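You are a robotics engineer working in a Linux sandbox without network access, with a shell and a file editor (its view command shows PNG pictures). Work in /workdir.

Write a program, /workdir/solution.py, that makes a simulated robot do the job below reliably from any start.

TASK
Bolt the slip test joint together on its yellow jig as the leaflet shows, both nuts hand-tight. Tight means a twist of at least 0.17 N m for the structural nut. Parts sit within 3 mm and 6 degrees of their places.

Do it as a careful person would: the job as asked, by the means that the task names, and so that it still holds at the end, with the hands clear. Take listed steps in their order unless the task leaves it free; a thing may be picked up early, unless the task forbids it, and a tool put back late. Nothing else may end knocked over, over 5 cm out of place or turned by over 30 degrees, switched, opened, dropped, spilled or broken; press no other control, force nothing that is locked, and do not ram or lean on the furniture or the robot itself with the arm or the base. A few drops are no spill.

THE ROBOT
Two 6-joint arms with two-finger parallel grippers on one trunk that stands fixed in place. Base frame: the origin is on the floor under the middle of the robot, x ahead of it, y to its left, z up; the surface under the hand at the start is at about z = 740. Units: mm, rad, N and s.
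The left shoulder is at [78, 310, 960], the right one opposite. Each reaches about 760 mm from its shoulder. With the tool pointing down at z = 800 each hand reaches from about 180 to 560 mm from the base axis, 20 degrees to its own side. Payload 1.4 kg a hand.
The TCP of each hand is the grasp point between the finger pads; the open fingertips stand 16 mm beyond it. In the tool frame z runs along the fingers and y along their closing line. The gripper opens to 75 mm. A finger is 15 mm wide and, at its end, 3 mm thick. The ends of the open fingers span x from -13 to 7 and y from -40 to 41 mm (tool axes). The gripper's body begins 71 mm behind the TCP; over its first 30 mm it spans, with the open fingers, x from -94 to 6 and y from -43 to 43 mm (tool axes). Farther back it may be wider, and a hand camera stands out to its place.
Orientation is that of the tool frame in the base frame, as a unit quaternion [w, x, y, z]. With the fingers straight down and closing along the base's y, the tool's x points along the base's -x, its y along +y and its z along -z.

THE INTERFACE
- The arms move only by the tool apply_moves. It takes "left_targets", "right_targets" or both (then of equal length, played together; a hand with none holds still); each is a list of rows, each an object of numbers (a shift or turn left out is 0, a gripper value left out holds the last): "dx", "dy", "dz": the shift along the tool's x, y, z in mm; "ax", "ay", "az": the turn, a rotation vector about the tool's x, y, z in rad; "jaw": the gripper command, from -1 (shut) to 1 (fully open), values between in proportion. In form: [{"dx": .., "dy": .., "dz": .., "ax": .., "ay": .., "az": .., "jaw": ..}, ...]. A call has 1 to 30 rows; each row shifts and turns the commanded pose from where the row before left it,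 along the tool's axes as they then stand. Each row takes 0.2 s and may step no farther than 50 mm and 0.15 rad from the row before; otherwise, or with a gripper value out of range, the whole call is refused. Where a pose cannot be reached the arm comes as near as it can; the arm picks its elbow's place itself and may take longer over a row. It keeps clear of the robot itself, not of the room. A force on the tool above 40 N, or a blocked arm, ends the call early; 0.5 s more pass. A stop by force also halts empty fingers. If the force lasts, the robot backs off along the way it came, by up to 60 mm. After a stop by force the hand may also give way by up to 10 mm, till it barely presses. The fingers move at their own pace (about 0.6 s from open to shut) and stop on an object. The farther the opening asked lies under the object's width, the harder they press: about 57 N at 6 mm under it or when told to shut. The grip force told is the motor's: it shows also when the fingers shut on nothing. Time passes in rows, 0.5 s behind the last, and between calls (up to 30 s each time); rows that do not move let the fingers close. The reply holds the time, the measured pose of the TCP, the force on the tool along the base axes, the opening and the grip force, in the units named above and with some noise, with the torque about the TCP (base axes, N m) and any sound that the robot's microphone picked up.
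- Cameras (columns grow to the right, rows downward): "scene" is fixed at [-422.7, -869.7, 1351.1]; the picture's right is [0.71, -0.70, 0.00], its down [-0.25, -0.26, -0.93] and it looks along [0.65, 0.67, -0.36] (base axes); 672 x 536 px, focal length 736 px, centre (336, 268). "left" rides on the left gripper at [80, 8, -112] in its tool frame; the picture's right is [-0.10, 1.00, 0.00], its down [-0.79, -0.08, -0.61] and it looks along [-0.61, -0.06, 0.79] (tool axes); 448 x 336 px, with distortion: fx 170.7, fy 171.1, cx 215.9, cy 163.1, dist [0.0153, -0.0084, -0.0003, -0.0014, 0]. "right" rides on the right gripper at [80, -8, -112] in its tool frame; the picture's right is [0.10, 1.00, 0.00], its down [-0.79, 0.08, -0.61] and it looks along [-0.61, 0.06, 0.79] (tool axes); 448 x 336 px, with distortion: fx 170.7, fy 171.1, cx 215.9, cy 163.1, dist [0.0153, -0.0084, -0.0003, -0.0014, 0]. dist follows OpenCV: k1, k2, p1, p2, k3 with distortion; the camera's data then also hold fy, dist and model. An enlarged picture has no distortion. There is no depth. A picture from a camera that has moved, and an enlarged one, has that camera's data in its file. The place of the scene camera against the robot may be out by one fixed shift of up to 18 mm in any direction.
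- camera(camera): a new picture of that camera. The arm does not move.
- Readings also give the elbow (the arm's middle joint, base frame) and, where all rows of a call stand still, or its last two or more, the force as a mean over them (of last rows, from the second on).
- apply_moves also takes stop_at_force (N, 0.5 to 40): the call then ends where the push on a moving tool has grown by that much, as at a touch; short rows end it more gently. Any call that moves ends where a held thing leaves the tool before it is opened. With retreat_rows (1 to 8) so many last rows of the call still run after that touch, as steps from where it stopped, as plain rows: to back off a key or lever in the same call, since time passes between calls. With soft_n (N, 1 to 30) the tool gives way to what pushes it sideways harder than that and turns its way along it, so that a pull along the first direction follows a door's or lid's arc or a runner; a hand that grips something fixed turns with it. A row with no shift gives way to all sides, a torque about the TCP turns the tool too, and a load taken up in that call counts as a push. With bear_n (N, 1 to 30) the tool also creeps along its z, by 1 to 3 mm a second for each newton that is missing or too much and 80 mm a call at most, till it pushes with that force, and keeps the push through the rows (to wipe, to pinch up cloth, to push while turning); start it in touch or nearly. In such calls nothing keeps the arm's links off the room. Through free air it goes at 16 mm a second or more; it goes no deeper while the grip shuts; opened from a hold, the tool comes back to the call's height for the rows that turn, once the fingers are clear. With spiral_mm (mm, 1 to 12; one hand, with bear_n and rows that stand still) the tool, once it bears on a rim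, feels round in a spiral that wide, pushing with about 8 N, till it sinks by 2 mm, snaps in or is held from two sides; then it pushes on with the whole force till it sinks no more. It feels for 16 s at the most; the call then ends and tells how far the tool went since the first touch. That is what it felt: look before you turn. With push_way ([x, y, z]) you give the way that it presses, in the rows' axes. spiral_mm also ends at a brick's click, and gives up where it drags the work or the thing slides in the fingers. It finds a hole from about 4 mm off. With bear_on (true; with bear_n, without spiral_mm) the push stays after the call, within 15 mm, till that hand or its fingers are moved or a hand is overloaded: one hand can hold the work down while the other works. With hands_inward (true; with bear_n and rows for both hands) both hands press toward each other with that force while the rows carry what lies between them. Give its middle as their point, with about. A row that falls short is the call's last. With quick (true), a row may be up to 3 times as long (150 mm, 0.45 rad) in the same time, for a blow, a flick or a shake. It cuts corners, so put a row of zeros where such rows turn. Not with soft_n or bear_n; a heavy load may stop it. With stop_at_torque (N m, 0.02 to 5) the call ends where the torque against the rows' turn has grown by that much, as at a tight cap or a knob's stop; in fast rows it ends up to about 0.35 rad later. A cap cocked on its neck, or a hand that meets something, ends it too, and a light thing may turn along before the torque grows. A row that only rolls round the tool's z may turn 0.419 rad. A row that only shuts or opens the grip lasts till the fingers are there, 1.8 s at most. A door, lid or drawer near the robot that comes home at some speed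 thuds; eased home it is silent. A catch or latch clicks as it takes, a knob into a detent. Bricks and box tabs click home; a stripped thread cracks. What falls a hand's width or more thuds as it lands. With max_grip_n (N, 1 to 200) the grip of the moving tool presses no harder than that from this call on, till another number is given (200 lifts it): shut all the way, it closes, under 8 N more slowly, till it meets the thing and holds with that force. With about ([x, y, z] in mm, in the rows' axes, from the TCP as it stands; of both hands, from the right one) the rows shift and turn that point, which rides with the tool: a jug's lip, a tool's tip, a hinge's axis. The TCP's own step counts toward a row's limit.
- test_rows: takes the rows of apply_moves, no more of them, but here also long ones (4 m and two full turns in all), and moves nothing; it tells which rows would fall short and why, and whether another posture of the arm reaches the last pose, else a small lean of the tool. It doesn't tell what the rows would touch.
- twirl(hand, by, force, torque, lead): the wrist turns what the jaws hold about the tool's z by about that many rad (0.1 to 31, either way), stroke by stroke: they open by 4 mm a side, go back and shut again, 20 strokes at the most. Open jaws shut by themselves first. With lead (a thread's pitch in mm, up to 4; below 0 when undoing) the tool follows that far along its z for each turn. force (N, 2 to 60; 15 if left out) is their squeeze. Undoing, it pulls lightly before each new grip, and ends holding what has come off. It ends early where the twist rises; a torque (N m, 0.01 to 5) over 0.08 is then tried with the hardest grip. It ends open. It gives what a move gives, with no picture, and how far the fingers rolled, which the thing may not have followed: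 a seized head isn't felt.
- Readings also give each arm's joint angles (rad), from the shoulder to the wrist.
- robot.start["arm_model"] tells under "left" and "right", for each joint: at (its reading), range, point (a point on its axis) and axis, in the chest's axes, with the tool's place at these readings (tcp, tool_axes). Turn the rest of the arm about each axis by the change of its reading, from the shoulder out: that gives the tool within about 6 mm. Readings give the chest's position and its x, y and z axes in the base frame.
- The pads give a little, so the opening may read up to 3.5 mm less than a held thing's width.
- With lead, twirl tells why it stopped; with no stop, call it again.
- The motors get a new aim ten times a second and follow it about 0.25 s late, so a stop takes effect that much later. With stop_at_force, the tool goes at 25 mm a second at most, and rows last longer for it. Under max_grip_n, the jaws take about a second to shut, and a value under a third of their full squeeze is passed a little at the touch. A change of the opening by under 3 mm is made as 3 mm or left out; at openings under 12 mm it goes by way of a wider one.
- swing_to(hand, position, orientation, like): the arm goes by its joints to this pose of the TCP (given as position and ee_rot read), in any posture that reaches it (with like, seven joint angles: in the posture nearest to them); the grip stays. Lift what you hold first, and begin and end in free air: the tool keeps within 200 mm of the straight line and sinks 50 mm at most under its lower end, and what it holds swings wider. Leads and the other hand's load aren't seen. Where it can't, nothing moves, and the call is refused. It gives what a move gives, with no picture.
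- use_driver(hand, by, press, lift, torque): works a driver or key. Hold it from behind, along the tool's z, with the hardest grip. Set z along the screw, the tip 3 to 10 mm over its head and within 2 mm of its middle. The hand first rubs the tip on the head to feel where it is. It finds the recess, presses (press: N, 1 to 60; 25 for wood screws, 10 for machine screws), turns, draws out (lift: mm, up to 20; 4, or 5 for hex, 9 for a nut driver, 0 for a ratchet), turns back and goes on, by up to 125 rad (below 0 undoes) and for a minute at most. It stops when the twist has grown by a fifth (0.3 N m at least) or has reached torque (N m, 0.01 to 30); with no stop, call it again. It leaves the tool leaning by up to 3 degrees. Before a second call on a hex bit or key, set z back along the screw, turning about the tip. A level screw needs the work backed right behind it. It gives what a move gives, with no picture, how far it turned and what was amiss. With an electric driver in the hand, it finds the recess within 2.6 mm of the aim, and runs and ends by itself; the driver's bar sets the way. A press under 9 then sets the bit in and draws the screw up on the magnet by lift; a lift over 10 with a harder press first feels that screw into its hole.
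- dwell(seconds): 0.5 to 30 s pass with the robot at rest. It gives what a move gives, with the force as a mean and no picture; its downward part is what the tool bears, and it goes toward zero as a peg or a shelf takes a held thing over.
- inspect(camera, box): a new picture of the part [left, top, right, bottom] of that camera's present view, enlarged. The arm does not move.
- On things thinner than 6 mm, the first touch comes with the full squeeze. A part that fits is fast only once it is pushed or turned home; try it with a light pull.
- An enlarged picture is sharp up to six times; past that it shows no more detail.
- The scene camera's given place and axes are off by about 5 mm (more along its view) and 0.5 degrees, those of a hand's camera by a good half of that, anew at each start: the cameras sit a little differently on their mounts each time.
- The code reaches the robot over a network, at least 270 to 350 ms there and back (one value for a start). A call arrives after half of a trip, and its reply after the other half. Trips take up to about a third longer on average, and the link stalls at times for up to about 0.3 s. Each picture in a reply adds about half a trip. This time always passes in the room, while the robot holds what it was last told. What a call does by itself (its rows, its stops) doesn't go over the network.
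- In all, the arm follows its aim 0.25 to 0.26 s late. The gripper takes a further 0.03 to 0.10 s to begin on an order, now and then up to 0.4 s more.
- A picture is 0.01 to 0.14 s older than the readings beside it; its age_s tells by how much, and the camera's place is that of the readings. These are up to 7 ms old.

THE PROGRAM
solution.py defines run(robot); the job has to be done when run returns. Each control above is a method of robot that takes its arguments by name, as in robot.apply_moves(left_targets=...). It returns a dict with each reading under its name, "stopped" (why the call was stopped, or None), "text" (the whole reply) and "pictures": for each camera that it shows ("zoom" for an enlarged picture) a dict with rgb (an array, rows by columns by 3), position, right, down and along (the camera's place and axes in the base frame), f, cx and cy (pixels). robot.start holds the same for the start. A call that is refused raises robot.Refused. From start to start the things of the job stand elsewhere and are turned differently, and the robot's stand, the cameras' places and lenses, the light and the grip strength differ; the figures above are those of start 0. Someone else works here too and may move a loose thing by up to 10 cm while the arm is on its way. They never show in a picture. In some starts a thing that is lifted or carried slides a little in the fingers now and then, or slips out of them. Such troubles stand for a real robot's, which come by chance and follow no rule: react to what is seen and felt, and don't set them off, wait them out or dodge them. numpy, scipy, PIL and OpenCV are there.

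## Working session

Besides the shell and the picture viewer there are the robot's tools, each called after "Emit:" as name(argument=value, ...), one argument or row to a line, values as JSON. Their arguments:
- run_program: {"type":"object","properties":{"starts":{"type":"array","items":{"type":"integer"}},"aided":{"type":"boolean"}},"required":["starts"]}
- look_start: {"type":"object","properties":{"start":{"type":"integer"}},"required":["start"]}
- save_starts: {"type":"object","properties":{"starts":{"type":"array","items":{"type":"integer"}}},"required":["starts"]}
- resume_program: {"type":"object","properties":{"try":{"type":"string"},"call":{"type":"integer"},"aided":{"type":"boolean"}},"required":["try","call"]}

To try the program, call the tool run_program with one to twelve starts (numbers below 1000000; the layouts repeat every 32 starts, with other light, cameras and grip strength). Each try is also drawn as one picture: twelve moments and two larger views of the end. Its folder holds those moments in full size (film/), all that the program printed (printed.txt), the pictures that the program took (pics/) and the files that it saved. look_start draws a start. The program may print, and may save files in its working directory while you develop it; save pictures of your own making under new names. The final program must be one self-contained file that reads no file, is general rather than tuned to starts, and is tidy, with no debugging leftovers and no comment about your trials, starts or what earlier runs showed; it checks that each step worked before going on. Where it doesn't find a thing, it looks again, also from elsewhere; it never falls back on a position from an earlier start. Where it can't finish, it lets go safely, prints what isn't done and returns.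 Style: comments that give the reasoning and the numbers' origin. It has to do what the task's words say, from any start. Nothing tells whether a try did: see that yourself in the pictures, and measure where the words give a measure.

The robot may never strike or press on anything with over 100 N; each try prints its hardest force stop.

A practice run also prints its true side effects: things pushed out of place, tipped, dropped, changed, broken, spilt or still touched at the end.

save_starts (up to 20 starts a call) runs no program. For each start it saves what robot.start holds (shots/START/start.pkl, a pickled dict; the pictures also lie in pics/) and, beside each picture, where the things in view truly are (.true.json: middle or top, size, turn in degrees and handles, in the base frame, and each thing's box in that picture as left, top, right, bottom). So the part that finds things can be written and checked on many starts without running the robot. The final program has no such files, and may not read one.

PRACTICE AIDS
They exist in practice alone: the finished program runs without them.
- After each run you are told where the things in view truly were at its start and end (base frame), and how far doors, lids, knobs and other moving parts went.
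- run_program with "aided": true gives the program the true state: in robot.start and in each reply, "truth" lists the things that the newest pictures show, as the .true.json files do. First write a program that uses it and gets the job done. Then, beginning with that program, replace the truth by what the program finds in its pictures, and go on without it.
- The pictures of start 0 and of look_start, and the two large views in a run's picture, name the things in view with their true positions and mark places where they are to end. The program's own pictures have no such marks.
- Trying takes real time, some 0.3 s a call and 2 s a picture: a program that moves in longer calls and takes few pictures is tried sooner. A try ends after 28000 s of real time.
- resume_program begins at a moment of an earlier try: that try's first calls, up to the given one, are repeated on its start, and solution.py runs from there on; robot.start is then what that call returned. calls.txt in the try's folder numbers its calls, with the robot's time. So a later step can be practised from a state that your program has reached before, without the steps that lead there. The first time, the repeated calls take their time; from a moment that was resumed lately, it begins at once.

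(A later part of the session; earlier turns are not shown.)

```bash
cd /workdir && cat src/j_job.py
```

```text
# ---------------------------------------------------------------------------
# The job, as the leaflet has it.
# ---------------------------------------------------------------------------

POCKET_TOP, BOLT_TOP = 23.2, 70.3  # over the jig's foot
PITCH = 2.0  # of M16
# The task asks for 0.17 N m. Joint friction and side forces blur the torque by about 0.1 N m.
HAND_TIGHT = 0.35
# The chamfers catch a part from 2.5 mm off. One that lands beside them slides away from the shoulder as the
# soft arm presses on, so it is aimed 1 mm short. Later tries add shifts (mm) along the camera's line of sight,
# which is least sure, first toward the shoulder, and then across it.
RETRIES = ((0, 0), (2, 0), (-2.5, 0), (0, 0), (4, 0), (-4.5, 0), (0, 2.5), (0, -2.5))


class Seat:
    """A part's place on the jig: y along it, the height of the part's underside, and its turn."""

    def __init__(self, kind, y, z, yaw=0.0):
        self.kind, self.y = kind, y
        self.pose = pose([0, y, z], yaw)
        self.rise = (POCKET_TOP if kind is BOLT else BOLT_TOP) - z  # so high over the seat, the part is free


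SEATS = [Seat(BOLT, 30, 15), Seat(BOLT, -30, 15), Seat(WASHER, 30, 25), Seat(WASHER, -30, 25), Seat(COVER, 0, 29),
         Seat(PULL, 62, 35, np.pi), Seat(PULL, -62, 35), Seat(COVER, 0, 45),
         Seat(WASHER, 30, 51), Seat(WASHER, -30, 51), Seat(NUT, 30, 55), Seat(NUT, -30, 55)]


class Job(Worker):
    def __init__(self, robot):
        super().__init__(robot)
        self.fitted, self.done = {}, []
        self.misses = 0  # of the present seat

    def bolts(self, seat):
        """The bolts that a part goes over."""
        return [thing for other, thing in self.fitted.items()
                if other.kind is BOLT and seat.kind is not BOLT and other.y * seat.y >= 0]

    def target(self, seat):
        T = self.jig.pose @ seat.pose
        if seat.kind in (WASHER, NUT):
            T[:2, 3] = apply(self.bolts(seat)[0].pose, [0, 0, 50])[:2]
        return T

    def planner(self, seat):
        return Planner(self.arms, self.ground(), seat.kind, self.target(seat), self.jig)

    def way_in(self, arm, seat):
        """The cost of fitting the part as it is held, and its turn for that."""
        cost, turn = leaving(arm, self.ground(), seat.kind, self.target(seat), inverse(arm.in_hand)[None], arm.width)
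        return cost[0], turn[0]

    def fetch(self, seat):
        """Gets a part into a hand that can bring it to its seat."""
        kind = seat.kind
        if self.out and self.out.held and self.misses in (3, 6, 9):
            # The hold may be to blame for so many misses.
            self.put_aside(self.out, self.planner(seat))
        for _ in range(6):
            if self.out and self.out.held:
                if np.isfinite(self.way_in(self.out, seat)[0]):
                    return self.out
                self.put_aside(self.out, self.planner(seat))
            known = self.scene.loose(kind)
            self.search(kind, self.last_seen)
            self.last_seen = None
            parts = self.scene.loose(kind)
            if not parts:
                raise Setback(f"no {kind.name} is to be seen")
            # A part that was lost or has missed its seat goes first, as it may lie on others or in their way.
            found = [part for part in parts
                     if part not in known or (np.abs(apply(inverse(self.jig.pose), part.middle)[:2]) < (60, 140)).all()]
            planner = self.planner(seat)
            move = found and planner.first_move(found) or planner.first_move(parts)
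            nearest = min(parts, key=lambda part: part.middle[0])
            if kind in (COVER, PULL) and nearest.middle[0] > 520:
                if (move is None or move.cost > (7 if nearest.middle[0] > 610 else 14)) and self.slide_nearer(nearest):
                    continue
            if move is None:
                # They may have been mistaken, so they are looked for anew.
                for part in parts:
                    self.scene.forget(part)
                raise Setback(f"no {kind.name} is within reach")
            self.take(move)
            if move.stop is not None:
                self.set_down(move.arm, move.stop)
        raise Setback(f"no hold on a {kind.name} would do")

    def lower(self, arm, seat):
        """Takes the held part over its bolts or into its pocket: a nut onto the bolt's tip, all else to the seat."""
        cost, turn = self.way_in(arm, seat)
        things = [self.jig] + self.bolts(seat)
        inward = unit((arm.chain.base - self.target(seat)[:3, 3]) * [1, 1, 0])

        def goal(height):
            return shifted(self.target(seat) @ turn @ inverse(arm.in_hand), height * UP)

        def short(height):
            T, (along, across) = goal(height), RETRIES[self.misses % len(RETRIES)]
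            sight = np.cross(T[:3, 1], UP)
            return shifted(T, inward + along * np.copysign(1, sight @ inward) * sight + across * T[:3, 1])

        def look():
            if False in self.watch(arm, things)[:1]:
                self.take_bearings(arm)

        def sinks(aim, heights, enough):
            """Aims ever lower till all of the part is low enough. The arm gives about 1 N for each millimetre."""
            for height in heights:
                arm.glide(*([aim(seat.rise + 3)] if height == heights[0] and aim is short else []), aim(height), pace=0.2)
                self.watch(arm, things)
                T = arm.pose @ arm.in_hand
                off = T[:3, 3] - self.target(seat)[:3, 3]
                dbg("  lowered to", float(height), "off", off, "lean", lean_of(T) / DEG, "enough", float(enough), "F", arm.force, tru(seat.kind, arm))  #dbg
                if np.hypot(*off[:2]) > 3.8:
                    return False
                if off[2] + lean_of(T) * seat.kind.radius / 2 < enough:
                    return True
            return False

        dbg("offer", seat.kind.name, seat.y, "cost", float(cost), "ht", ht(goal(0)), "margin", arm.margin(goal(seat.rise)))  #dbg
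        for bolt in things[1:]:
            bolt.loosen(spread(0.2, 0.2, 0.1, 0.3, 0.3, 1))
        if seat.kind in (COVER, PULL):
            # A plate hides what is under it, so the bolts are first looked at from beside them.
            self.travel(arm, shifted(goal(seat.rise + 30), [-60, 0, 0]))
            self.take_bearings(arm)
            view = arm.close_up(apply(self.jig.pose, upright(rectangle(100, 150), 15, 70)))
            for thing in [self.jig, *self.fitted.values()]:
                self.scene.measure(arm, view, thing, 60)
            arm.glide(goal(seat.rise + 30), pace=0.6)
            arm.trim()
        else:
            self.travel(arm, goal(seat.rise + 34))
            self.take_bearings(arm)
        look()
        self.steer(arm, short, (seat.rise + 18, seat.rise + 7), look, 1.9)
        back = short(seat.rise + 12)
        if seat.kind is NUT:
            entered = sinks(short, (seat.rise - 4, seat.rise - 8), seat.rise - 1)
        else:
            # Where the fingers have no room lower down, the part slides the last bit by itself.
            drop = max(-1, *(0.5 - room(self.ground(), goal(0)[None], arm.width + gap)[0] for gap in (0, 12)))
            entered = (sinks(short, (seat.rise - 7, seat.rise - 13), seat.rise - 3)
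                       and sinks(goal, (drop, drop - 5), drop + 4.5 + 2 * min(self.misses, 3)))
        if not entered:
            self.misses += 1
            arm.glide(back, pace=0.3)
            raise Setback(f"the {seat.kind.name} doesn't go down")

    def on_seat(self, arm, seat, T):
        """Looks, if need be from further back too, whether a part that was let go near a pose lies on its seat."""
        target = self.target(seat)
        period = 2 * np.pi / seat.kind.alike
        target = target @ pose(turn=period * np.round(yaw_of(inverse(target) @ T) / period))
        part = self.scene.add(seat.kind, target, spread(1, 1, 2, 2, 2, 3), self.jig)
        for again in (False, True):
            if again:
                arm = self.overlook(*target[:2, 3], arm)[0]
                part.put(target, spread(1.5, 1.5, 4, 4, 4, 4), self.jig)
            view = arm.close_up(np.vstack([part.corners] + [bolt.corners for bolt in self.bolts(seat)]), 14)
            for thing in [self.jig] + self.bolts(seat):
                self.scene.measure(arm, view, thing, 60)
            seen = self.scene.measure(arm, view, part)
            off = untwist(part.pose @ inverse(target), target[:3, 3])
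            dbg("confirm", seat.kind.name, seat.y, seen, deg6(off), tru(seat.kind, arm))  #dbg
            if seen and off[2] < 3 and lean_of(part.pose) < 4 * DEG:
                # A bolt's head has only half a millimetre of play in its pocket.
                off *= [0, 0, 0, 0, 0, 1] if seat.kind is BOLT else [1, 1, 0, 0, 0, 1]
                part.put(twist(off, target[:3, 3]) @ target, spread(0.35, 0.35, 0.2, 0.2, 0.2, 1.5), self.jig)
                self.fitted[seat] = part
                return True
        if seen:
            part.put(part.pose, spread(1, 1, 1, 2, 2, 3))
        else:
            self.scene.remove(part)
        return False

    # -- the nuts -------------------------------------------------------------------------------

    def stroke(self, arm, seat, angle, height):
        """Turns a nut clockwise from a height over its seat. Tells whether the twist stopped it."""
        axis, start = self.target(seat)[:3, 3], arm.wanted
        # Till the thread has taken, the hand leans on the nut by 2 mm of the arm's give.
        sink = np.linspace(0, angle * PITCH / (2 * np.pi), 12) + 2 * (height > seat.rise - 4.5) * (np.arange(12) > 0)
        path = arc(start, turned(start, -angle, axis), -angle, axis)
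        path[:, 2, 3] -= sink
        # A stop takes effect 0.25 s late, so the hand goes slowly wherever the nut may come to bear.
        pace = 0.3 if height - sink[-1] < 0.7 else 0.7 if height > seat.rise - 4.5 else 1.2
        try:
            arm.follow(path, pace, stop_at_torque=HAND_TIGHT)
        except Halted as halt:
            if "torque" not in str(halt):
                raise
            return True
        dbg("  stroke", angle / DEG, "miss", deg6(arm.miss(path[-1])), "F", arm.force, "M", arm.torque)  #dbg
        return False

    def note_nut(self, seat, height, yaw):
        T = pose(self.target(seat)[:3, 3] + height * UP, yaw)
        self.fitted[seat].put(T, spread(0.4, 0.4, 0.7, 1, 1, 4), self.jig)

    def nut_height(self, seat):
        return self.fitted[seat].pose[2, 3] - self.target(seat)[2, 3]

    def look_at_nut(self, arm, seat):
        nut, cover = self.fitted[seat], self.fitted[SEATS[7]]
        view = arm.close_up(np.r_[nut.corners, cover.corners], 6)
        for thing in (cover, self.bolts(seat)[0]):
            self.scene.measure(arm, view, thing, 60)
        seen = self.scene.measure(arm, view, nut)
        dbg("  nut", seen, nut.pose[:3, 3] - self.target(seat)[:3, 3], "lean", lean_of(nut.pose) / DEG, "yaw", yaw_of(nut.pose) / DEG, tru(NUT, arm), tru(JIG, arm))  #dbg

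    def start_nut(self, arm, seat):
        """Gives the nut on the bolt's tip its first stroke. Come what may, it is then let go and not pulled at."""
        T = arm.pose @ arm.in_hand
        height, before = T[2, 3] - self.target(seat)[2, 3], arm.pose
        angle = stroking(arm, self.ground(), before[None], self.target(seat)[:3, 3])[1][0]
        arm.held = None
        self.fitted[seat] = self.scene.add(NUT, T, spread(1, 1, 1, 1, 1, 1))
        try:
            self.stroke(arm, seat, angle, height)
        finally:
            self.note_nut(seat, min(height, seat.rise - 2.5), yaw_of(arm.pose @ inverse(before) @ T))
        arm.set_opening(NUT_GRIP.opening)

    def run_down(self, seat):
        """Turns a started nut down stroke by stroke, since no hand reaches the bolts upright enough to twirl it."""
        nut = self.fitted[seat]

        def best_stroke(arm, turns=(0,)):
            grasps = np.concatenate([pose(turn=turn) @ NUT_GRIP.tools for turn in turns])
            tools = pose(nut.pose[:3, 3], yaw_of(nut.pose)) @ grasps
            costs, angles = stroking(arm, self.ground(nut), tools, nut.pose[:3, 3])
            return costs.min(), grasps[costs.argmin()], angles[costs.argmin()]

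        def tool(height=0):
            return pose(nut.pose[:3, 3] + height * UP, yaw_of(nut.pose)) @ grasp

        arm = min(self.arms, key=lambda arm: best_stroke(arm, ROUND[:6:2])[0] + 0.6 * (arm is not self.out))
        at_nut = arm is self.out and np.linalg.norm(arm.pose[:3, 3] - nut.middle) < 25
        stops = 0
        # The thread is under eight turns long, and a stroke is at least a flat.
        for _ in range(48):
            cost, grasp, angle = best_stroke(arm)
            dbg(" regrip", arm.side, ht(tool()), "cost", float(cost), angle / DEG)  #dbg
            if not np.isfinite(cost):
                raise Setback("the nut is out of reach")
            if at_nut:
                back = wrap(yaw_of(tool() @ inverse(arm.wanted)) - np.pi / 2) + np.pi / 2
                arm.follow(arc(arm.wanted, tool(1), back, nut.pose[:3, 3]), 1.4)
                self.look_at_nut(arm, seat)
                arm.trim(0.5)
                dbg("  back, miss", deg6(arm.miss(tool())))  #dbg
                if size_of(arm.miss(tool())) > 2:
                    arm.glide(tool())
            else:
                if self.out:
                    self.rise(self.out)
                self.travel(arm, hover(tool()), NUT_GRIP.opening)
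                self.take_bearings(arm)
                self.look_at_nut(arm, seat)
                self.steer(arm, tool, (22, 0), lambda: self.look_at_nut(arm, seat), 2)
                at_nut = True
            arm.set_opening(0)
            dbg("  shut", arm.opening, deg6(arm.miss(tool())), "F", arm.force, "M", arm.torque)  #dbg
            if arm.opening < NUT_GRIP.width - 5:
                self.last_seen = nut.middle
                self.scene.remove(self.fitted.pop(seat))
                raise Setback("the nut is not on its bolt")
            height, yaw, before = self.nut_height(seat), yaw_of(nut.pose), arm.pose
            stopped = self.stroke(arm, seat, angle, height)
            turn = wrap(yaw_of(arm.pose @ inverse(before)) + np.pi / 2) - np.pi / 2
            self.note_nut(seat, height + turn * PITCH / (2 * np.pi), yaw + turn)
            arm.set_opening(NUT_GRIP.opening)
            dbg("  turned", turn / DEG, stopped)  #dbg
            # It is tight when it sits on its washer, and a fresh grip meets the twist again at once.
            stops = (stops + 1 if -turn < 15 * DEG else 1) if stopped else 0
            if stops >= 2 and self.nut_height(seat) < 1.8:
                self.rise(arm)
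                self.look_at_nut(arm, seat)  #dbg
                return
            if stops >= 4:
                raise Setback("the nut jams on its thread")
        raise Setback("the nut doesn't run down")

    # -- the whole job --------------------------------------------------------------------------

    def fit_part(self, seat):
        if seat not in self.fitted:
            arm = self.fetch(seat)
            self.lower(arm, seat)
            if seat.kind is NUT:
                self.start_nut(arm, seat)
            else:
                T = arm.pose @ arm.in_hand
                self.let_go(arm)
                if not self.on_seat(arm, seat, T):
                    raise Setback(f"the {seat.kind.name} is not on its seat")
        if seat.kind is NUT:
            self.run_down(seat)

    def recover(self, seat):
        """Gets the hand clear after a setback, and takes note of a part that has slipped out."""
        arm = self.out
        if arm is None:
            return
        T = None
        if arm.held:
            arm.set_opening(0)
            if arm.has_slipped():
                T, arm.held = arm.pose @ arm.in_hand, None
                self.last_seen = T[:3, 3]
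        if not arm.held and arm.opening < FULLY_OPEN - 5:
            arm.set_opening(min(arm.opening + 14, FULLY_OPEN))
        self.rise(arm)
        if T is not None and seat.kind is not NUT and np.hypot(*(T - self.target(seat))[:2, 3]) < 12:
            self.on_seat(arm, seat, T)

    def work(self):
        self.survey()
        for seat in SEATS:
            if seat in self.fitted: self.done.append(seat); continue  #dbg
            checkpoint(self)  #dbg
            self.misses, trouble = 0, None
            for _ in range(12):
                try:
                    if trouble:
                        self.recover(seat)
                    self.fit_part(seat)
                    break
                except (Setback, Halted) as setback:
                    dbg("SETBACK", setback)  #dbg
                    trouble = setback
            else:
                raise trouble
            self.done.append(seat)

    def stand_back(self):
        """Leaves nothing in the hands, and takes them away from the work."""
        for _ in range(3):
            try:
                if self.out and self.out.held and not self.out.has_slipped():
                    self.rise(self.out)
                    self.put_aside(self.out, self.planner(SEATS[len(self.done)]))
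                elif self.out and len(self.done) < len(SEATS):
                    self.let_go(self.out)
                return self.park()
            except (Setback, Halted):
                continue


def run(robot):
    job = Job(robot)
    restore(job)  #dbg
    try:
        job.work()
    except (Setback, Halted, robot.Refused) as reason:
        print(f"Stopped: {reason}. Not done:", ", ".join(seat.kind.name for seat in SEATS if seat not in job.done))
    job.stand_back()
```

```bash
cd /workdir && cat src/f_arm.py src/e_belief.py
```

```text
# ---------------------------------------------------------------------------
# An arm with its hand and camera. Callers give and get true poses; what the
# motors read, and what they are told so as to read that, stays in here.
# ---------------------------------------------------------------------------

FULLY_OPEN = 75.0
ROW_KEYS = ("dx", "dy", "dz", "ax", "ay", "az")
# The readings are off by some degrees but only some millimetres. That is taken as an offset of each
# joint (rad) that leaves the TCP right at a usual posture, a bending under weight (rad per N m), small
# shifts and turns of the arm and of the camera, and a loss of reach (mm) as the elbow straightens.
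OFFSETS = np.array([0.2, 0.2, 0.2, 1.8, 1.6, 2.4]) * DEG
BENDING = np.array([0.0, 0.03, 0.03, 0.8, 1.0, 0.6]) * DEG
MOUNTS = np.r_[1.5, 1.5, 1.5, np.full(6, 0.55 * DEG)]
SHORTFALL, SHORTFALL_BENDS = np.array([8.0, 4.0]), np.array([0.3, 0.8])
BACKLASH = np.array([0.1, 0.01, 0.01, 0.01, 0.05, 0.02]) * DEG  # by which each link trails its motor
# What that leaves is a smooth function of the posture, taken as a sum of random waves,
# and a little play that holds only near the present posture.
WAVES = np.random.default_rng(1).normal(size=(50, 6)) / 0.8
RIPPLE = np.array([1.3, 1.3, 1.3, 0.12 * DEG, 0.12 * DEG, 0.12 * DEG])
PLAY = spread(0.75, 0.75, 0.6, 0.14, 0.14, 0.14)
LONGEST_LEAD = np.array([12, 12, 12, 0.06, 0.06, 0.06])
# How a held part may have moved since the last look: hardly, a little, or far. The pads fix it along their
# closing line, but it may shift and swing between them (tool axes), and slide down (mm) under its weight.
SLIPS = ((spread(0.5, 0.3, 0.5, 0.7, 1.2, 0.7), 0.3), (spread(2, 0.7, 2, 1.5, 4, 1.5), 3),
         (spread(3, 1, 3, 3, 12, 3), 12))


class Halted(Exception):
    """A move ended early: by force or twist, or as the load slipped out."""


class OutOfReach(Halted):
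    """The arm came only as near as it could."""


def straight(start, goal):
    """Poses along a straight line with an even turn."""
    turn = rotvec(goal[:3, :3] @ start[:3, :3].T)
    share = np.linspace(0, 1, 12)[:, None]
    return poses(start[:3, 3] + share * (goal[:3, 3] - start[:3, 3]), rotation(share * turn) @ start[:3, :3])


def turned(T, angle, axis):
    """Poses turned about the upright through a point."""
    return twist(np.r_[0, 0, 0, angle * UP], axis) @ T


def arc(start, goal, angle, axis):
    """Poses from one to another by way of a turn about the upright through a point."""
    line = straight(start, turned(goal, -angle, axis))
    return np.array([turned(T, share * angle, axis) for share, T in zip(np.linspace(0, 1, len(line)), line)])


def size_of(miss):
    """A twist in mm: its turn as at 30 mm from the TCP, and its height, which matters less, by a third."""
    return np.linalg.norm(miss * [1, 1, 1 / 3, 30, 30, 30])


class Arm:
    def __init__(self, robot, side, belief):
        self.robot, self.side, self.belief = robot, side, belief
        self.chain = Chain(robot.start, side)
        self.posture, self.slack = np.zeros(6), np.zeros(6)
        self.note(robot.start)
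        self.aim = self.read
        self.lead = np.zeros(6)  # how far the aim must lead the reading, against sag and friction
        self.wide = View(robot.start["pictures"][side])
        self.stated_mount = self.mount = inverse(self.read) @ self.wide.camera
        self.mount_doubt = spread(3, 3, 4, 0.01, 0.01, 0.01)
        usual = self.chain.joints(pose([400, np.sign(self.chain.base[1]) * 200, 800], DOWN))[0]
        self.usual_shift = self.chain.jacobian(usual) * np.repeat([1, 0], 3)[:, None]
        self.errors = belief.add(np.diag(np.r_[OFFSETS, BENDING, MOUNTS, SHORTFALL, np.tile(RIPPLE, 2 * len(WAVES))] ** 2))
        self.play, self.play_posture = belief.add(PLAY), self.posture
        # The kind of part in the fingers, its pose in the tool frame, and its width between them.
        self.held = self.in_hand = self.width = None

    def note(self, reply):
        w, x, y, z = reply[self.side + "_ee_rot"]
        self.note_pose(pose(reply[self.side + "_position"], Rotation.from_quat([x, y, z, w]).as_matrix()))
        self.opening = float(reply[self.side + "_gripper_width"])
        self.torque = np.array(reply[self.side + "_torque"], float)
        self.force = np.array(reply[self.side + "_contact_force"], float)  #dbg

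    def note_pose(self, read):
        q = self.chain.joints(read)[0]
        self.read, self.posture, self.slack = read, q, self.slack_at(q)

    # -- from readings to true poses ------------------------------------------------------------

    def slack_at(self, q):
        return np.clip(self.slack + q - self.posture, -BACKLASH, BACKLASH)

    def nearness(self, q):
        apart = np.linalg.norm(q - self.play_posture)
        return np.exp(-(apart / 0.4) ** 2) * np.interp(apart, (0.003, 0.02), (1, 0.85))

    def sensitivity(self, read):
        """How the true tool pose, as a twist about the TCP, depends on the filter's state."""
        q = self.chain.joints(read)[0]
        J, points = self.chain.jacobian(q), self.chain.forward(q)[1]
        torques = self.chain.weight_torques(q, self.held.mass if self.held else 0.0)
        outward = np.r_[unit(points[3] - points[1]), 0, 0, 0]
        # The loss of reach is capped, so that each true pose has one reading.
        shortfall = np.exp(-max(q[2] - STRAIGHT_ELBOW, 0.38) / SHORTFALL_BENDS)
        waves = np.r_[np.cos(WAVES @ q), np.sin(WAVES @ q)] / np.sqrt(len(WAVES))
        H = np.zeros((6, len(self.belief.mean)))
        H[:, self.errors] = np.c_[J - self.usual_shift, J * torques, np.eye(6), np.eye(6, 3, -3) @ read[:3, :3],
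                                  np.outer(outward, shortfall), np.kron(waves, np.eye(6))]
        H[:, self.play] = self.nearness(q) * np.eye(6)
        return H

    def corrected(self, read):
        q = self.chain.joints(read)[0]
        error = self.sensitivity(read) @ self.belief.mean - self.chain.jacobian(q) @ self.slack_at(q)
        return twist(error, read[:3, 3]) @ read

    def as_read(self, T):
        read = T
        for _ in range(3):
            read = read @ inverse(self.corrected(read)) @ T
        return read

    @property
    def pose(self):
        return self.corrected(self.read)

    def margin(self, T):
        """The joints' margin (rad) at true poses."""
        offsets = self.belief.mean[self.errors][:6]
        return self.chain.joints(poses(T[..., :3, 3] + self.usual_shift[:3] @ offsets, T[..., :3, :3]), offsets)[1]

    @property
    def wanted(self):
        """The true pose that the arm is told to hold."""
        return self.corrected(twist(-self.lead, self.aim[:3, 3]) @ self.aim)

    # -- moving ---------------------------------------------------------------------------------

    def send(self, aims, opening=None, **options):
        """Plays one row for each aim."""
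        for first in range(0, len(aims), 30):
            chain = [self.aim] + list(aims[first:first + 30])
            steps = [inverse(a) @ b for a, b in zip(chain, chain[1:])]
            rows = [dict(zip(ROW_KEYS, map(float, [*step[:3, 3], *rotvec(step)]))) for step in steps]
            if opening is not None:
                rows[0]["jaw"] = float(np.clip(2 * opening / FULLY_OPEN - 1, -1, 1))
            reply = self.robot.apply_moves(**{self.side + "_targets": rows}, **options)
            self.note(reply)
            self.aim = chain[-1]
            reason = reply["stopped"] or next((key for key in reply if "out of reach" in key), None)
            if reason:
                dbg("  HALTED", reason, self.force, self.torque)  #dbg
                self.aim = self.read
                raise Halted(reason) if reply["stopped"] else OutOfReach(reason)

    def aim_for(self, T):
        read = self.as_read(T)
        return twist(self.lead, read[:3, 3]) @ read

    def follow(self, path, pace=1.0, opening=None, **options):
        """Goes along true poses. At full pace a row is 30 mm or 0.1 rad, less at both ends."""
        aims = np.array([self.aim] + [self.aim_for(T) for T in path[1:]])
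        turns = Rotation.from_matrix(aims[:, :3, :3])
        effort = np.hypot(np.linalg.norm(np.diff(aims[:, :3, 3], axis=0), axis=1) / 30,
                          (turns[1:] * turns[:-1].inv()).magnitude() / 0.1) / pace
        effort = np.r_[0, np.cumsum(effort + 1e-6)]
        count = int(np.ceil(effort[-1])) + (2 if effort[-1] > 2 else 0)
        strides = np.minimum(np.minimum(np.arange(count) + 1, count - np.arange(count)), 3)
        marks = np.minimum(np.cumsum(strides) / strides.sum(), 1) * effort[-1]
        places = np.column_stack([np.interp(marks, effort, aims[:, k, 3]) for k in range(3)])
        self.send(poses(places, Slerp(effort, turns)(marks).as_matrix()), opening, **options)

    def glide(self, *goals, pace=1.0, **options):
        """Goes straight from one true pose to the next."""
        ends = [self.wanted, *goals]
        self.follow(np.concatenate([ends[:1]] + [straight(a, b)[1:] for a, b in zip(ends, goals)]), pace, **options)

    def miss(self, goal):
        now = self.pose
        return untwist(goal @ inverse(now), now[:3, 3])

    def trim(self, gain=0.7):
        """Friction and sag leave the hand some millimetres off its aim; the next aims make up for that.

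        Each stop also scatters by most of a millimetre, so one alone isn't fully trusted.
        """
        trail = untwist(self.aim @ inverse(self.read), self.read[:3, 3])
        self.lead = np.clip(self.lead + gain * (trail - self.lead), -LONGEST_LEAD, LONGEST_LEAD)

    def set_opening(self, opening):
        self.send([self.aim], opening)

    def has_slipped(self):
        """Whether the fingers have closed on nothing. A hexagon may turn from its corners to its flats, 4 mm less."""
        return self.opening < self.width - 7.5

    # -- seeing ---------------------------------------------------------------------------------

    def bodies(self, tool):
        return [(fingers_cover(self.opening), tool)] + ([(self.held.shape, tool @ self.in_hand)] if self.held else [])

    def photo(self, box=None):
        if box is None:
            picture = self.robot.camera(camera=self.side)["pictures"][self.side]
        else:
            picture = self.robot.inspect(camera=self.side, box=[float(v) for v in box])["pictures"]["zoom"]
        view = View(picture)
        view.read = view.camera @ inverse(self.stated_mount)
        self.note_pose(view.read)
        keep = self.nearness(self.posture)
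        self.belief.fade(self.play, keep, (1 - keep ** 2) * PLAY)
        self.play_posture = self.posture
        return self.place(view)

    def place(self, view):
        """Puts a view's camera where it is now believed to have been."""
        view.tool = self.corrected(view.read)
        view.camera = view.tool @ self.mount
        return view

    def close_up(self, points, border=6):
        """An enlarged picture round some points, at most six times, in the proportions of the whole."""
        self.wide.camera = self.pose @ self.mount
        size = self.wide.size
        pixels = np.clip(self.wide.pixels(points)[0], 0, size)
        share = np.clip(((np.ptp(pixels, axis=0) + 2 * border) / size).max(), 1 / 6, 0.99)
        half = size * share / 2
        middle = np.clip((pixels.min(0) + pixels.max(0)) / 2, half + 0.5, size - half - 0.5)
        return self.photo([*(middle - half), *(middle + half)])

    def find_fingers(self):
        """The camera sits some millimetres off its stated place; the open fingers show by how much."""
        tips = np.vstack([finger_rings(self.opening, side)[:2, 0] for side in (1, -1)])
        view = self.close_up(apply(self.pose, tips), 12)
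        view.camera = self.mount
        result = fit([view], [(fingers_shape(self.opening), np.eye(4))], [], np.zeros(3), self.mount_doubt)
        if result.quality > 0.4:
            self.mount, self.mount_doubt = inverse(result.motion) @ self.mount, result.covariance
        return result.quality > 0.4

    def find_held(self, view, cover):
        """Fits the held part. A greater slip is believed only where it fits clearly better."""
        tool = self.place(view).tool
        T, pivot = tool @ self.in_hand, apply(tool, [0, 0, 10])
        turn = block_diag(tool[:3, :3], tool[:3, :3])
        spin = np.r_[0, 0, 0, T[:3, 2]] * (4 * DEG if self.held.alike == 6 else 0)
        cover = cover + [(fingers_cover(self.opening), tool)]
        # So near the camera blur hardly matters, but a nut's chamfers make it look smaller than it is.
        noise = self.held.range_doubt(view, T) * (1 if self.held is NUT else 0.1)
        needed = 0
        for (shift, slide), content in zip(SLIPS, (0.8, 0.55, 0)):
            doubt = turn @ shift @ turn.T + spread(0, 0, slide, 0, 0, 0) + np.outer(spin, spin)
            result = fit([view], [(self.held.shape, T)], cover, pivot, doubt + noise)
            better = result.quality > GOOD_FIT and result.count > 25 and result.evidence > needed
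            dbg("   held q", result.quality, "n", result.count, deg6(untwist(inverse(tool) @ result.motion @ tool, np.array([0, 0, 10.]))), "slide", slide, "*" * int(better))  #dbg
            if better:
                step = doubt @ np.linalg.solve(doubt + noise, untwist(result.motion, pivot))
                self.in_hand = inverse(tool) @ twist(step, pivot) @ T
                needed = result.evidence + 0.07 * result.count
            if needed and result.quality > content:
                break
        return needed > 0

# ---------------------------------------------------------------------------
# One Kalman filter holds the errors of both arms and the places of all things.
# A picture tells where a thing is against a camera, and so corrects both.
# ---------------------------------------------------------------------------

class Belief:
    def __init__(self):
        self.mean, self.covariance = np.zeros(0), np.zeros((0, 0))

    def add(self, covariance):
        """Takes in new unknowns, and returns their place in the state."""
        start = len(self.mean)
        self.mean = np.r_[self.mean, np.zeros(len(covariance))]
        self.covariance = block_diag(self.covariance, covariance)
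        return slice(start, len(self.mean))

    def fade(self, block, keep, fresh):
        """Keeps a share of what is known of some unknowns, and adds a fresh doubt."""
        self.mean[block] *= keep
        self.covariance[block] *= keep
        self.covariance[:, block] *= keep
        self.covariance[block, block] += fresh

    def learn(self, H, prior, step, posterior):
        """Takes in that H @ state, of which prior was the covariance, has turned out step off."""
        gain = np.linalg.solve(prior, H @ self.covariance).T
        self.mean += gain @ step
        self.covariance -= gain @ (prior - posterior) @ gain.T


def lever(offset):
    """Restates a twist about a pivot that lies at an offset from its own."""
    return np.block([[np.eye(3), np.cross(np.eye(3), offset).T], [np.zeros((3, 3)), np.eye(3)]])


class Thing:
    """A part or fixture. A part that is fitted on the jig goes along with that."""

    def __init__(self, belief):
        self.belief = belief
        self.block = belief.add(np.eye(6))
        self.kind = self.origin = self.base = None
        self.failed = []  # tool poses in which the fingers didn't get hold of it

    def put(self, T, doubt, base=None):
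        self.base = base
        self.origin = inverse(base.pose) @ T if base else T
        self.belief.fade(self.block, 0, doubt)

    def loosen(self, doubt):
        self.belief.fade(self.block, 1, doubt)

    @property
    def pose(self):
        T = self.base.pose @ self.origin if self.base else self.origin
        return twist(self.belief.mean[self.block], T[:3, 3]) @ T

    @property
    def body(self):
        return self.kind.shape, self.pose

    @property
    def corners(self):
        return apply(self.pose, self.kind.corners)

    @property
    def middle(self):
        return apply(self.pose, self.kind.middle)

    def sensitivity(self):
        """How the pose, as a twist about its origin, depends on the filter's state."""
        H = np.zeros((6, len(self.belief.mean)))
        H[:, self.block] = np.eye(6)
        if self.base:
            H[:, self.base.block] = lever(self.pose[:3, 3] - self.base.pose[:3, 3])
        return H
```

```bash
cd /workdir && cat src/g_scene.py src/b_parts.py
```

```text
# ---------------------------------------------------------------------------
# What is on the table: finding it, and keeping track of it.
# ---------------------------------------------------------------------------

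TABLE = 740.0
PICTURE_NOISE = spread(0.3, 0.3, 0.3, 0.15, 0.15, 0.15)
SQUARE = np.arange(-25, 26, 5) * DEG  # the fixtures stand roughly square to the table


def painted(rgb, paint):
    """Which pixels may show that paint. The bounds are wide, since light and glare vary."""
    red, green, blue = np.moveaxis(rgb.astype(np.float32), -1, 0)
    total, light = red + green + blue + 60, rgb.max(-1)
    warm, yellow = (red - green) / total, (green - blue) / total
    if paint == "brass":
        return (yellow > 0.07) & (warm > 0)
    if paint == "wood":
        return (warm + yellow > 0.04) | (light > 225)
    if paint == "red":
        return ((warm > 0.035) | (light > 225)) & (yellow < 0.055)
    grey = (np.abs(warm) < 0.06) & (np.abs(yellow) < 0.05)
    return grey & (light < 105 if paint == "black" else light > 70)


class Kind:
    """What all things of one sort share. Only the parts to be fitted have a mass.

    Things look the same after a turn by 2 pi / alike. Each stance is a way in which they
    can rest, given as their pose over a point of the surface that bears them.
    """

    def __init__(self, name, shape, alike=1, paint=None, mass=0.0, stances=(np.eye(4),), spots=None):
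        self.name, self.shape, self.alike = name, shape, alike
        self.paint, self.mass, self.stances = paint, mass, stances
        self.corners = np.vstack([corners for corners, _, _ in shape.solids])
        self.middle = (self.corners.min(0) + self.corners.max(0)) / 2
        self.radius = np.linalg.norm(self.corners - self.middle, axis=1).max()
        inside = np.random.default_rng(0).uniform(self.corners.min(0), self.corners.max(0), (600, 3))
        self.spots = inside[shape.contains(inside, 1.2)][:24] if spots is None else spots  # where its paint shows
        # A part that has fallen may lean on something, with one end up by a centimetre or two.
        self.tumble = spread(3, 3, 5, 330 / self.radius, 330 / self.radius, 4)

    def range_doubt(self, view, T):
        """Blur makes a thing look half a millimetre wider or narrower, and so nearer or farther."""
        sight = apply(T, self.middle) - view.camera[:3, 3]
        error = np.r_[sight * 0.5 / np.ptp(self.corners[:, :2], axis=0).min(), 0, 0, 0]
        return np.outer(error, error) if self.mass else 0


# A lying bolt rests on its head and its tip, 12 and 8 mm from its axis and 43 mm apart.
LYING = pose((-23, 0, 12.9), about(1, np.pi / 2 + np.arctan(4 / 43)) @ about(2, np.pi / 2))
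ON_EDGE = pose((-6.5, 0, 12), about(1, np.pi / 2) @ about(2, np.pi / 2))  # a nut on one of its flats

JIG = Kind("jig", jig_shape())
TRAY = Kind("tray", tray_shape())
RACK = Kind("rack", rack_shape(), paint="wood", spots=np.array([(x, y, 7) for x in (-135, 0, 135) for y in (75, -75)]))
TUB = Kind("tub", tub_shape())
LEAFLET = Kind("leaflet", leaflet_shape())
# The masses (kg) are those of steel.
BOLT = Kind("bolt", bolt_shape(), 6, "black", 0.11, (np.eye(4), LYING))
WASHER = Kind("washer", washer_shape(), 36, "steel", 0.015)
NUT = Kind("nut", nut_shape(), 6, "brass", 0.03, (np.eye(4), ON_EDGE))
COVER = Kind("cover plate", plate_shape(116, 6, (30, -30)), 2, "steel", 0.25)
PULL = Kind("pull plate", plate_shape(120, 10, (32,)), 1, "red", 0.45)


class Ground:
    """The height of whatever stands on the table, on a grid of 1 mm."""

    CORNER, SIZE = np.array([0.0, -900.0]), np.array([1100, 1800])

    def __init__(self, things):
        heights = np.full(self.SIZE, TABLE, np.float32)
        solids = [apply(thing.pose, corners) for thing in things for corners, _, _ in thing.kind.shape.solids]
        for corners in sorted(solids, key=lambda corners: corners[:, 2].max()):
            hull = cv2.convexHull(np.int32(16 * (corners[:, :2] - self.CORNER)[:, ::-1]).copy())
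            cv2.fillConvexPoly(heights, hull, float(corners[:, 2].max()), shift=4)
        self.swollen = {0: heights}

    def fence(self, outline, height):
        """Raises the ground within a convex outline."""
        raised = np.zeros(self.SIZE, np.float32)
        cv2.fillConvexPoly(raised, np.int32(outline[:, :2] - self.CORNER)[:, ::-1].copy(), float(height))
        self.swollen = {0: np.maximum(self.swollen[0], raised)}

    def under(self, points, reach=0):
        """The greatest height within reach (mm) of some points."""
        if reach not in self.swollen:
            disc = cv2.getStructuringElement(cv2.MORPH_ELLIPSE, (2 * reach + 1,) * 2)
            self.swollen[reach] = cv2.dilate(self.swollen[0], disc)
        row, column = (np.clip(points[..., k] - self.CORNER[k] + 0.5, 0, self.SIZE[k] - 1).astype(int) for k in (0, 1))
        return self.swollen[reach][row, column]


def silhouette(view, bodies):
    mask = np.zeros(view.valid.shape, np.uint8)
    for shape, T in bodies:
        for corners, _, _ in shape.solids:
            pixels, depth = view.pixels(apply(T, corners))
            if depth.min() > 5:
                cv2.fillConvexPoly(mask, cv2.convexHull(np.int32(pixels)), 1)
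    return mask > 0


def round_about(place, reach):
    return place[0] - reach, place[0] + reach, place[1] - reach, place[1] + reach


def sweep(view, allowed, ground, kind, stance, yaws, area):
    """The likeliest poses of a thing in an area (x from, x to, y from, y to), on allowed pixels."""
    stride = float(np.clip(kind.radius / 14, 2.5, 7))
    if yaws is None:
        period = 2 * np.pi / (kind.alike if stance[2, 2] > 0.5 else 1)
        yaws = np.arange(0, period - 0.01, 2.2 * stride / kind.radius)
    # A plate bridges what is under it, a small part rests on what is under its middle.
    feet = np.c_[np.zeros(15), np.linspace(-55, 55, 15), np.zeros(15)] if kind.radius > 40 else np.zeros((1, 3))
    ticks = np.arange(-45, 45, stride) + stride / 2
    patch = np.array([(x, y, TABLE + 8) for x in ticks for y in ticks])
    found = []
    for corner in np.mgrid[area[0]:area[1]:90, area[2]:area[3]:90, :1].reshape(3, -1).T:
        points = corner + patch + [45, 45, 0]
        pixels, depth = view.pixels(points)
        in_sight = points[view.cells(pixels)[2] & (depth > 50) & (points[:, 0] < area[1]) & (points[:, 1] < area[3])]
        for yaw in yaws if len(in_sight) else ():
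            T = pose(turn=yaw) @ stance
            places = np.c_[in_sight[:, :2], ground.under(in_sight[:, None] + feet @ about(2, yaw).T).max(1)]
            if kind.paint:
                shown = view.share(allowed, places[:, None] + apply(T, kind.spots[:6]))
                places = places[(shown > (0.3 if kind.mass else 0.7)) & (places[:, 2] < TABLE + 75)]
            if not len(places):
                continue
            # The edges that face the camera hardly change within one patch, so they are worked out once.
            anchor = places[len(places) // 2]
            contour = Contour(view, [(kind.shape, shifted(T, anchor))], limit=70 + kind.radius)
            if len(contour) < 15:
                continue
            blur = max(1.4, 0.55 * stride * view.focal[0] / np.linalg.norm(anchor - view.camera[:3, 3]))
            scores = contour.shift_scores(places - anchor, blur)
            for _ in range(3):
                best = scores.argmax()
                found.append((scores[best], shifted(T, places[best])))
                scores[np.linalg.norm(places - places[best], axis=1) < 15] = 0
    kept = []
    for score, T in sorted(found, key=lambda item: -item[0]):
        # The same place is tried again only at another height, or with the thing turned end for end.
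        rivals = [other for other in kept if np.linalg.norm(apply(T - other, kind.middle) * [1, 1, 4]) < 15]
        if score > 0.16 and len(kept) < 7 and all(np.trace(T[:3, :3] @ other[:3, :3].T) < 0 for other in rivals):
            kept.append(T)
    return kept, spread(2 * stride, 2 * stride, 0.7, 0.2, 0.2, 2 * stride / kind.radius / DEG)


class Scene:
    def __init__(self, belief):
        self.belief = belief
        self.things, self.spares = [], []
        self.doubted = []  # kinds and places of parts that weren't borne out

    def add(self, kind, T, doubt, base=None):
        thing = self.spares.pop() if self.spares else Thing(self.belief)
        thing.kind, thing.failed = kind, []
        thing.put(T, doubt, base)
        self.things.append(thing)
        return thing

    def remove(self, thing):
        self.things.remove(thing)
        self.spares.append(thing)

    def forget(self, part):
        """Drops a part that a closer look or a grasp didn't bear out."""
        self.doubted.append((part.kind, part.middle))
        self.remove(part)

    def mistrust(self, kind, T):
        """What it takes from a find's merit that the like was wrongly seen there before."""
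        return 0.04 * sum(other is kind and np.linalg.norm(place - apply(T, kind.middle)) < 15
                          for other, place in self.doubted)

    def loose(self, kind):
        return [thing for thing in self.things if thing.kind is kind and not thing.base]

    def count(self, kind):
        return sum(thing.kind is kind for thing in self.things)

    def fixtures(self):
        return [thing for thing in self.things if not thing.kind.mass]

    def cover(self, arm, view, but=None):
        """All that might hide something in a view."""
        return [thing.body for thing in self.things if thing is not but] + arm.bodies(view.tool)

    def compare(self, arm, view, thing, noise=0):
        """Fits a thing near where it is believed to be."""
        pivot = thing.pose[:3, 3]
        H = thing.sensitivity() - lever(pivot - arm.place(view).tool[:3, 3]) @ arm.sensitivity(view.read)
        prior = H @ self.belief.covariance @ H.T + PICTURE_NOISE + noise
        result = fit([view], [thing.body], self.cover(arm, view, thing), pivot, prior)
        result.lesson = (H, prior, untwist(result.motion, pivot), result.covariance)
        return result

    def identify(self, arm, view, plate):
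        """Plates look alike in glare or with an end hidden, so a loose one is tried as either kind and either way round."""
        def trial(kind, origin, bonus=0.0):
            plate.kind, plate.origin = kind, origin
            paint = view.share(painted(view.rgb, kind.paint), apply(plate.pose, kind.spots))
            noise = kind.range_doubt(view, plate.pose) + (0 if kind is known else spread(3, 3, 3, 0, 0, 0))
            result = self.compare(arm, view, plate, noise)
            return result.quality + 0.15 * paint + bonus, kind, origin, result

        known, origin = plate.kind, plate.origin
        trials = [trial(known, origin, 0.03), trial(PULL, origin @ pose(turn=np.pi))]
        trials.append(trial(COVER if known is PULL else PULL, origin))
        dbg("   identify", known.name, [round(float(t[0]), 2) for t in trials])  #dbg
        rivals = [item for item in trials[1:] if item[3].quality > SURE_FIT and item[3].count > 100]
        _, plate.kind, plate.origin, result = max(trials[:1] + rivals, key=lambda item: item[0])
        return result

    def measure(self, arm, view, thing, least=25):
        """Learns from a view where a thing is. Tells whether it is there, or None if too little of it shows."""
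        loose, noise = thing.kind.mass and not thing.base, thing.kind.range_doubt(view, thing.pose)
        result = self.identify(arm, view, thing) if loose and thing.kind in (COVER, PULL) else self.compare(arm, view, thing, noise)
        if loose and result.quality < 0.7 and result.count > 100:
            if self.compare(arm, view, thing, noise + thing.kind.tumble).merit > max(result.quality + 0.1, SURE_FIT):
                thing.loosen(thing.kind.tumble)
                result = self.compare(arm, view, thing, noise)
                dbg("   tumbled")  #dbg
        dbg("   measure", thing.kind.name, "q", result.quality, "n", result.count, deg6(result.lesson[2]), "chi", chi(result))  #dbg
        if result.count < least:
            return None
        if result.quality > GOOD_FIT:
            self.belief.learn(*result.lesson)
            arm.place(view)
        return bool(result.quality > GOOD_FIT)

    def find_again(self, arm, view, fixture):
        """Looks round a fixture's place in case it has been moved, by 10 cm at the most."""
        free = ~silhouette(view, arm.bodies(arm.place(view).tool))
        old, needed = fixture.pose, SURE_FIT
        places, doubt = sweep(view, painted(view.rgb, fixture.kind.paint) | ~free, Ground([]), fixture.kind, np.eye(4),
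                              yaw_of(old) + SQUARE, round_about(old[:2, 3], 135))
        others = [thing for thing in self.things if thing is not fixture and thing.base is not fixture]
        for T in places:
            cover = [thing.body for thing in others if not thing.kind.mass] + arm.bodies(view.tool)
            result = fit([view], [(fixture.kind.shape, T)], cover, T[:3, 3], doubt + spread(2, 2, 3, 1, 1, 1))
            dbg("  again?", fixture.kind.name, result.quality, result.count, (result.motion @ T - old)[:3, 3])  #dbg
            if result.count > 120 and result.merit > needed:
                needed, T = result.merit, result.motion @ T
                fixture.put(pose([*T[:2, 3], old[2, 3]], yaw_of(T)), spread(5, 5, 0.7, 0.2, 0.2, 2))
        if needed > SURE_FIT:
            self.measure(arm, view, fixture)

    def bed(self, things):
        """What a part may lie on. The leaflet is barred, since it shows pictures of the parts."""
        ground = Ground(things)
        for leaflet in self.loose(LEAFLET):
            ground.fence(apply(leaflet.pose, upright(rectangle(300, 416, 138), 0, 0)[:4]), TABLE + 300)
        return ground

    def plausible(self, arm, view, paint, kind, T, bare):
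        """Whether a part at this pose would show its paint, with a share of it clear of known parts, and be in nothing."""
        spots = apply(T, kind.spots)
        taken = silhouette(view, [thing.body for thing in self.things if thing.kind.mass] + arm.bodies(view.tool))
        inside = max(thing.kind.shape.contains(apply(inverse(thing.pose), spots), 1.5).mean() for thing in self.things)
        sunk = (spots[:, 2] < self.bed(self.fixtures()).under(spots) - 5).mean()
        return view.share(~taken, spots) > bare and view.share(paint, spots) > 0.4 and inside < 0.15 and sunk < 0.3

    def shows_bores(self, arm, view, kind, T, merit):
        """Rails and rims can pass for a part's outline, but not for its holes. A clear fit may do without them."""
        if kind.shape.bores is None or merit > 0.8:
            return True
        cover = self.cover(arm, view) + [(kind.shape, T)]
        return settle([view], [(kind.shape.bores, T)], cover, T[:3, 3], PICTURE_NOISE, np.eye(4), [(1.0,)]).quality > 0.4

    def discover(self, arm, view, kinds, area, yaws=None, fallen=False):
        """Adds the things of some kinds that show in a view and are not yet known. A fallen part may lie on others."""
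        free = ~silhouette(view, arm.bodies(arm.place(view).tool))
        found, bare = [], 0.3 if fallen else 0.7
        for kind in kinds:
            if kind.mass:
                paint = painted(view.rgb, kind.paint) & free
                ground = self.bed([thing for thing in self.things if fallen or thing.base or not thing.kind.mass])
            else:
                paint, ground = painted(view.rgb, kind.paint) | ~free, Ground([])
            for stance in kind.stances:
                places, doubt = sweep(view, paint, ground, kind, stance, yaws, area)
                doubt = doubt + fallen * kind.tumble
                for T in places:
                    if not kind.mass or self.plausible(arm, view, paint, kind, T, bare):
                        trial = self.add(kind, T, doubt)
                        result = self.compare(arm, view, trial)
                        self.remove(trial)
                        fitted = result.motion @ T
                        if result.count > 40 and self.shows_bores(arm, view, kind, fitted, result.merit):
                            found.append((result.merit - self.mistrust(kind, fitted), kind, paint, T, fitted, doubt))
        new = []
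        for merit, kind, paint, T, fitted, doubt in sorted(found, key=lambda item: -item[0]):
            if (merit > SURE_FIT + 0.05 * fallen and self.plausible(arm, view, paint, kind, fitted, bare) if kind.mass
                    else merit > GOOD_FIT and not self.loose(kind)):
                new.append(self.add(kind, T, doubt))
                self.measure(arm, view, new[-1])
                dbg("  new", new[-1].kind.name, "q", merit, new[-1].middle, yaw_of(T) / DEG, lean_of(new[-1].pose) / DEG, "fallen" * fallen)  #dbg
        return new

# ---------------------------------------------------------------------------
# The parts. Sizes are those of the M16 set as measured in enlarged pictures.
# Each part's origin is the middle of its underside; long sides run along y.
# ---------------------------------------------------------------------------

PEDESTALS = [(x, y) for x in (-90, -20) for y in (70, 0)]


def jig_shape():
    shape = Shape()
    shape.prism(rectangle(100, 260), 2, 15, 1.2)
    for side in (1, -1):
        outer, mouth, seat = (polygon(6, size, 0, 30 * side) for size in (36.4, 28, 25.1))
        shape.prism(outer, 15, 23.2, holes=[upright(polygon(6, 26, 0, 30 * side), 14, 24)])
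        shape.rim(mouth, 23.2, (-1, 0.8), (0, 1))
        shape.rim(seat, 21.4, (-1, 0), (-1, 0.8))
        shape.rim(seat, 15, (-1, 0), (0, -1))
        shape.prism(rectangle(67.2, 17, 0, 107 * side), 15, 35)
        for x in (29.6, -29.6):
            foot, ridge = rectangle(8, 17, x, 107 * side), rectangle(4, 17, x, 107 * side)
            shape.posts(foot, 35, 40.5)
            shape.rim(ridge, 42.8, (1, 0.5), (0, 1))
            shape.solid(np.vstack([upright(foot, 35, 40.5), upright(ridge, 35, 42.8)]))
    return shape


def bolt_shape():
    shape = Shape(0.5)
    shape.prism(polygon(6, 24), 0, 10, 1.1)
    shape.flanks(0, 0, 15.9, 10, 53.3)
    shape.circle(0, 0, 10, 15.9, (1, 0), (0, -1))
    shape.circle(0, 0, 53.3, 15.9, (1, 0), (1, 1))
    shape.circle(0, 0, 55.3, 12.7, (1, 1), (0, 1))
    shape.solid(np.vstack([upright(polygon(16, 15.6), 10, 53.3), upright(polygon(16, 12.5), 10, 55.3)]))
    return shape


def washer_shape():
    shape = Shape(0.5)
    shape.rod(0, 0, 30, 0, 4, [shape.bore(0, 0, 16.7, 0, 4)])
    return shape


def nut_shape():
    shape = Shape(0.5)
    shape.prism(polygon(6, 24), 0, 13, 0.7, [shape.bore(0, 0, 16.8, 0, 13)])
    return shape


def plate_shape(length, thickness, holes):
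    shape = Shape(0.7)
    shape.prism(rectangle(50, length), 0, thickness, 0, [shape.bore(0, y, 18.5, 0, thickness) for y in holes])
    return shape


def rack_shape():
    shape = Shape(1.5)
    shape.prism(rectangle(300, 170), 0, 7.8, 1)
    for y in (36, -36):
        shape.solid(upright(rectangle(279, 10, 0, y), 7.8, 18))
    return shape


def tray_shape():
    shape = Shape(1.0)
    shape.prism(rectangle(220, 190), 0, 7.8, 1)
    for x, y in PEDESTALS:
        shape.rod(x, y, 22.7, 7.8, 18)
    return shape


# Cross-sections of a finger in tool axes, from its tip up: z, the x of its front and back edge, and
# how far its inner and outer face lie beyond half the opening. The tips meet first.
FINGER = np.array([(16, 6.5, -7.5, 0, 3), (-11, 6.5, -33, 1.6, 7.7), (-42, 6.5, -62, 3.5, 20.5),
                   (-71, 6.5, -105, 5, 26)])


def finger_rings(opening, side):
    return np.array([[(x, side * (opening / 2 + y), z)
                      for x, y in ((front, inner), (front, outer), (back, outer), (back, inner))]
                     for z, front, back, inner, outer in FINGER])


def fingers_shape(opening):
    shape = Shape(0.5)
    for side in (1, -1):
        rings = finger_rings(opening, side)
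        for k in range(4):
            shape.ridge(rings[:3, k], [(ring[k - 1], ring[k - 3]) for ring in rings[:2]], 0.75)
            shape.ridge(rings[0, [k - 1, k]], [(rings[1, k], rings[0, k - 3])], 0.75)
        for low, high in zip(rings, rings[1:]):
            shape.solid(np.vstack([low, high]), skin=0.6)
    return shape


def fingers_cover(opening):
    """The fingers as something that only hides; swollen, lest their edges pass for a part's."""
    shape = Shape()
    for side in (1, -1):
        rings = finger_rings(opening, side)
        for low, high in zip(rings, rings[1:]):
            shape.solid(np.vstack([low, high]), skin=-0.5)
    shape.solid(upright(rectangle(100, 86, -44), -101, -71))
    return shape


def tub_shape():
    """A laundry tub by its foot and inner rim, with room over its middle for what is heaped in it."""
    shape = Shape(2.0)
    shape.rim(rectangle(280, 200), 0, (1, 0), (0, -1))
    shape.rim(rectangle(284, 202), 81, (1, 0), (0, 1))
    shape.solid(upright(rectangle(290, 210), 0, 81), skin=12.0)
    shape.solid(upright(rectangle(240, 140), 0, 150), skin=30.0)
    return shape


def leaflet_shape():
    """A card that leans away from the robot; its origin is the middle of its foot."""
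    shape = Shape(2.0)
    up, left = np.array([np.sin(26 * DEG), 0, np.cos(26 * DEG)]), np.array([0, 210.0, 0])
    face = np.cross(up, unit(left))
    shape.line(-left, left, face, -up)
    for side in (left, -left):
        shape.line(side, side + 280 * up, face, side)
    for low in range(0, 280, 20):
        shape.solid([side + mark * up - depth * face
                     for side in (left, -left) for mark in (low, low + 20) for depth in (0, 3)])
    return shape
```

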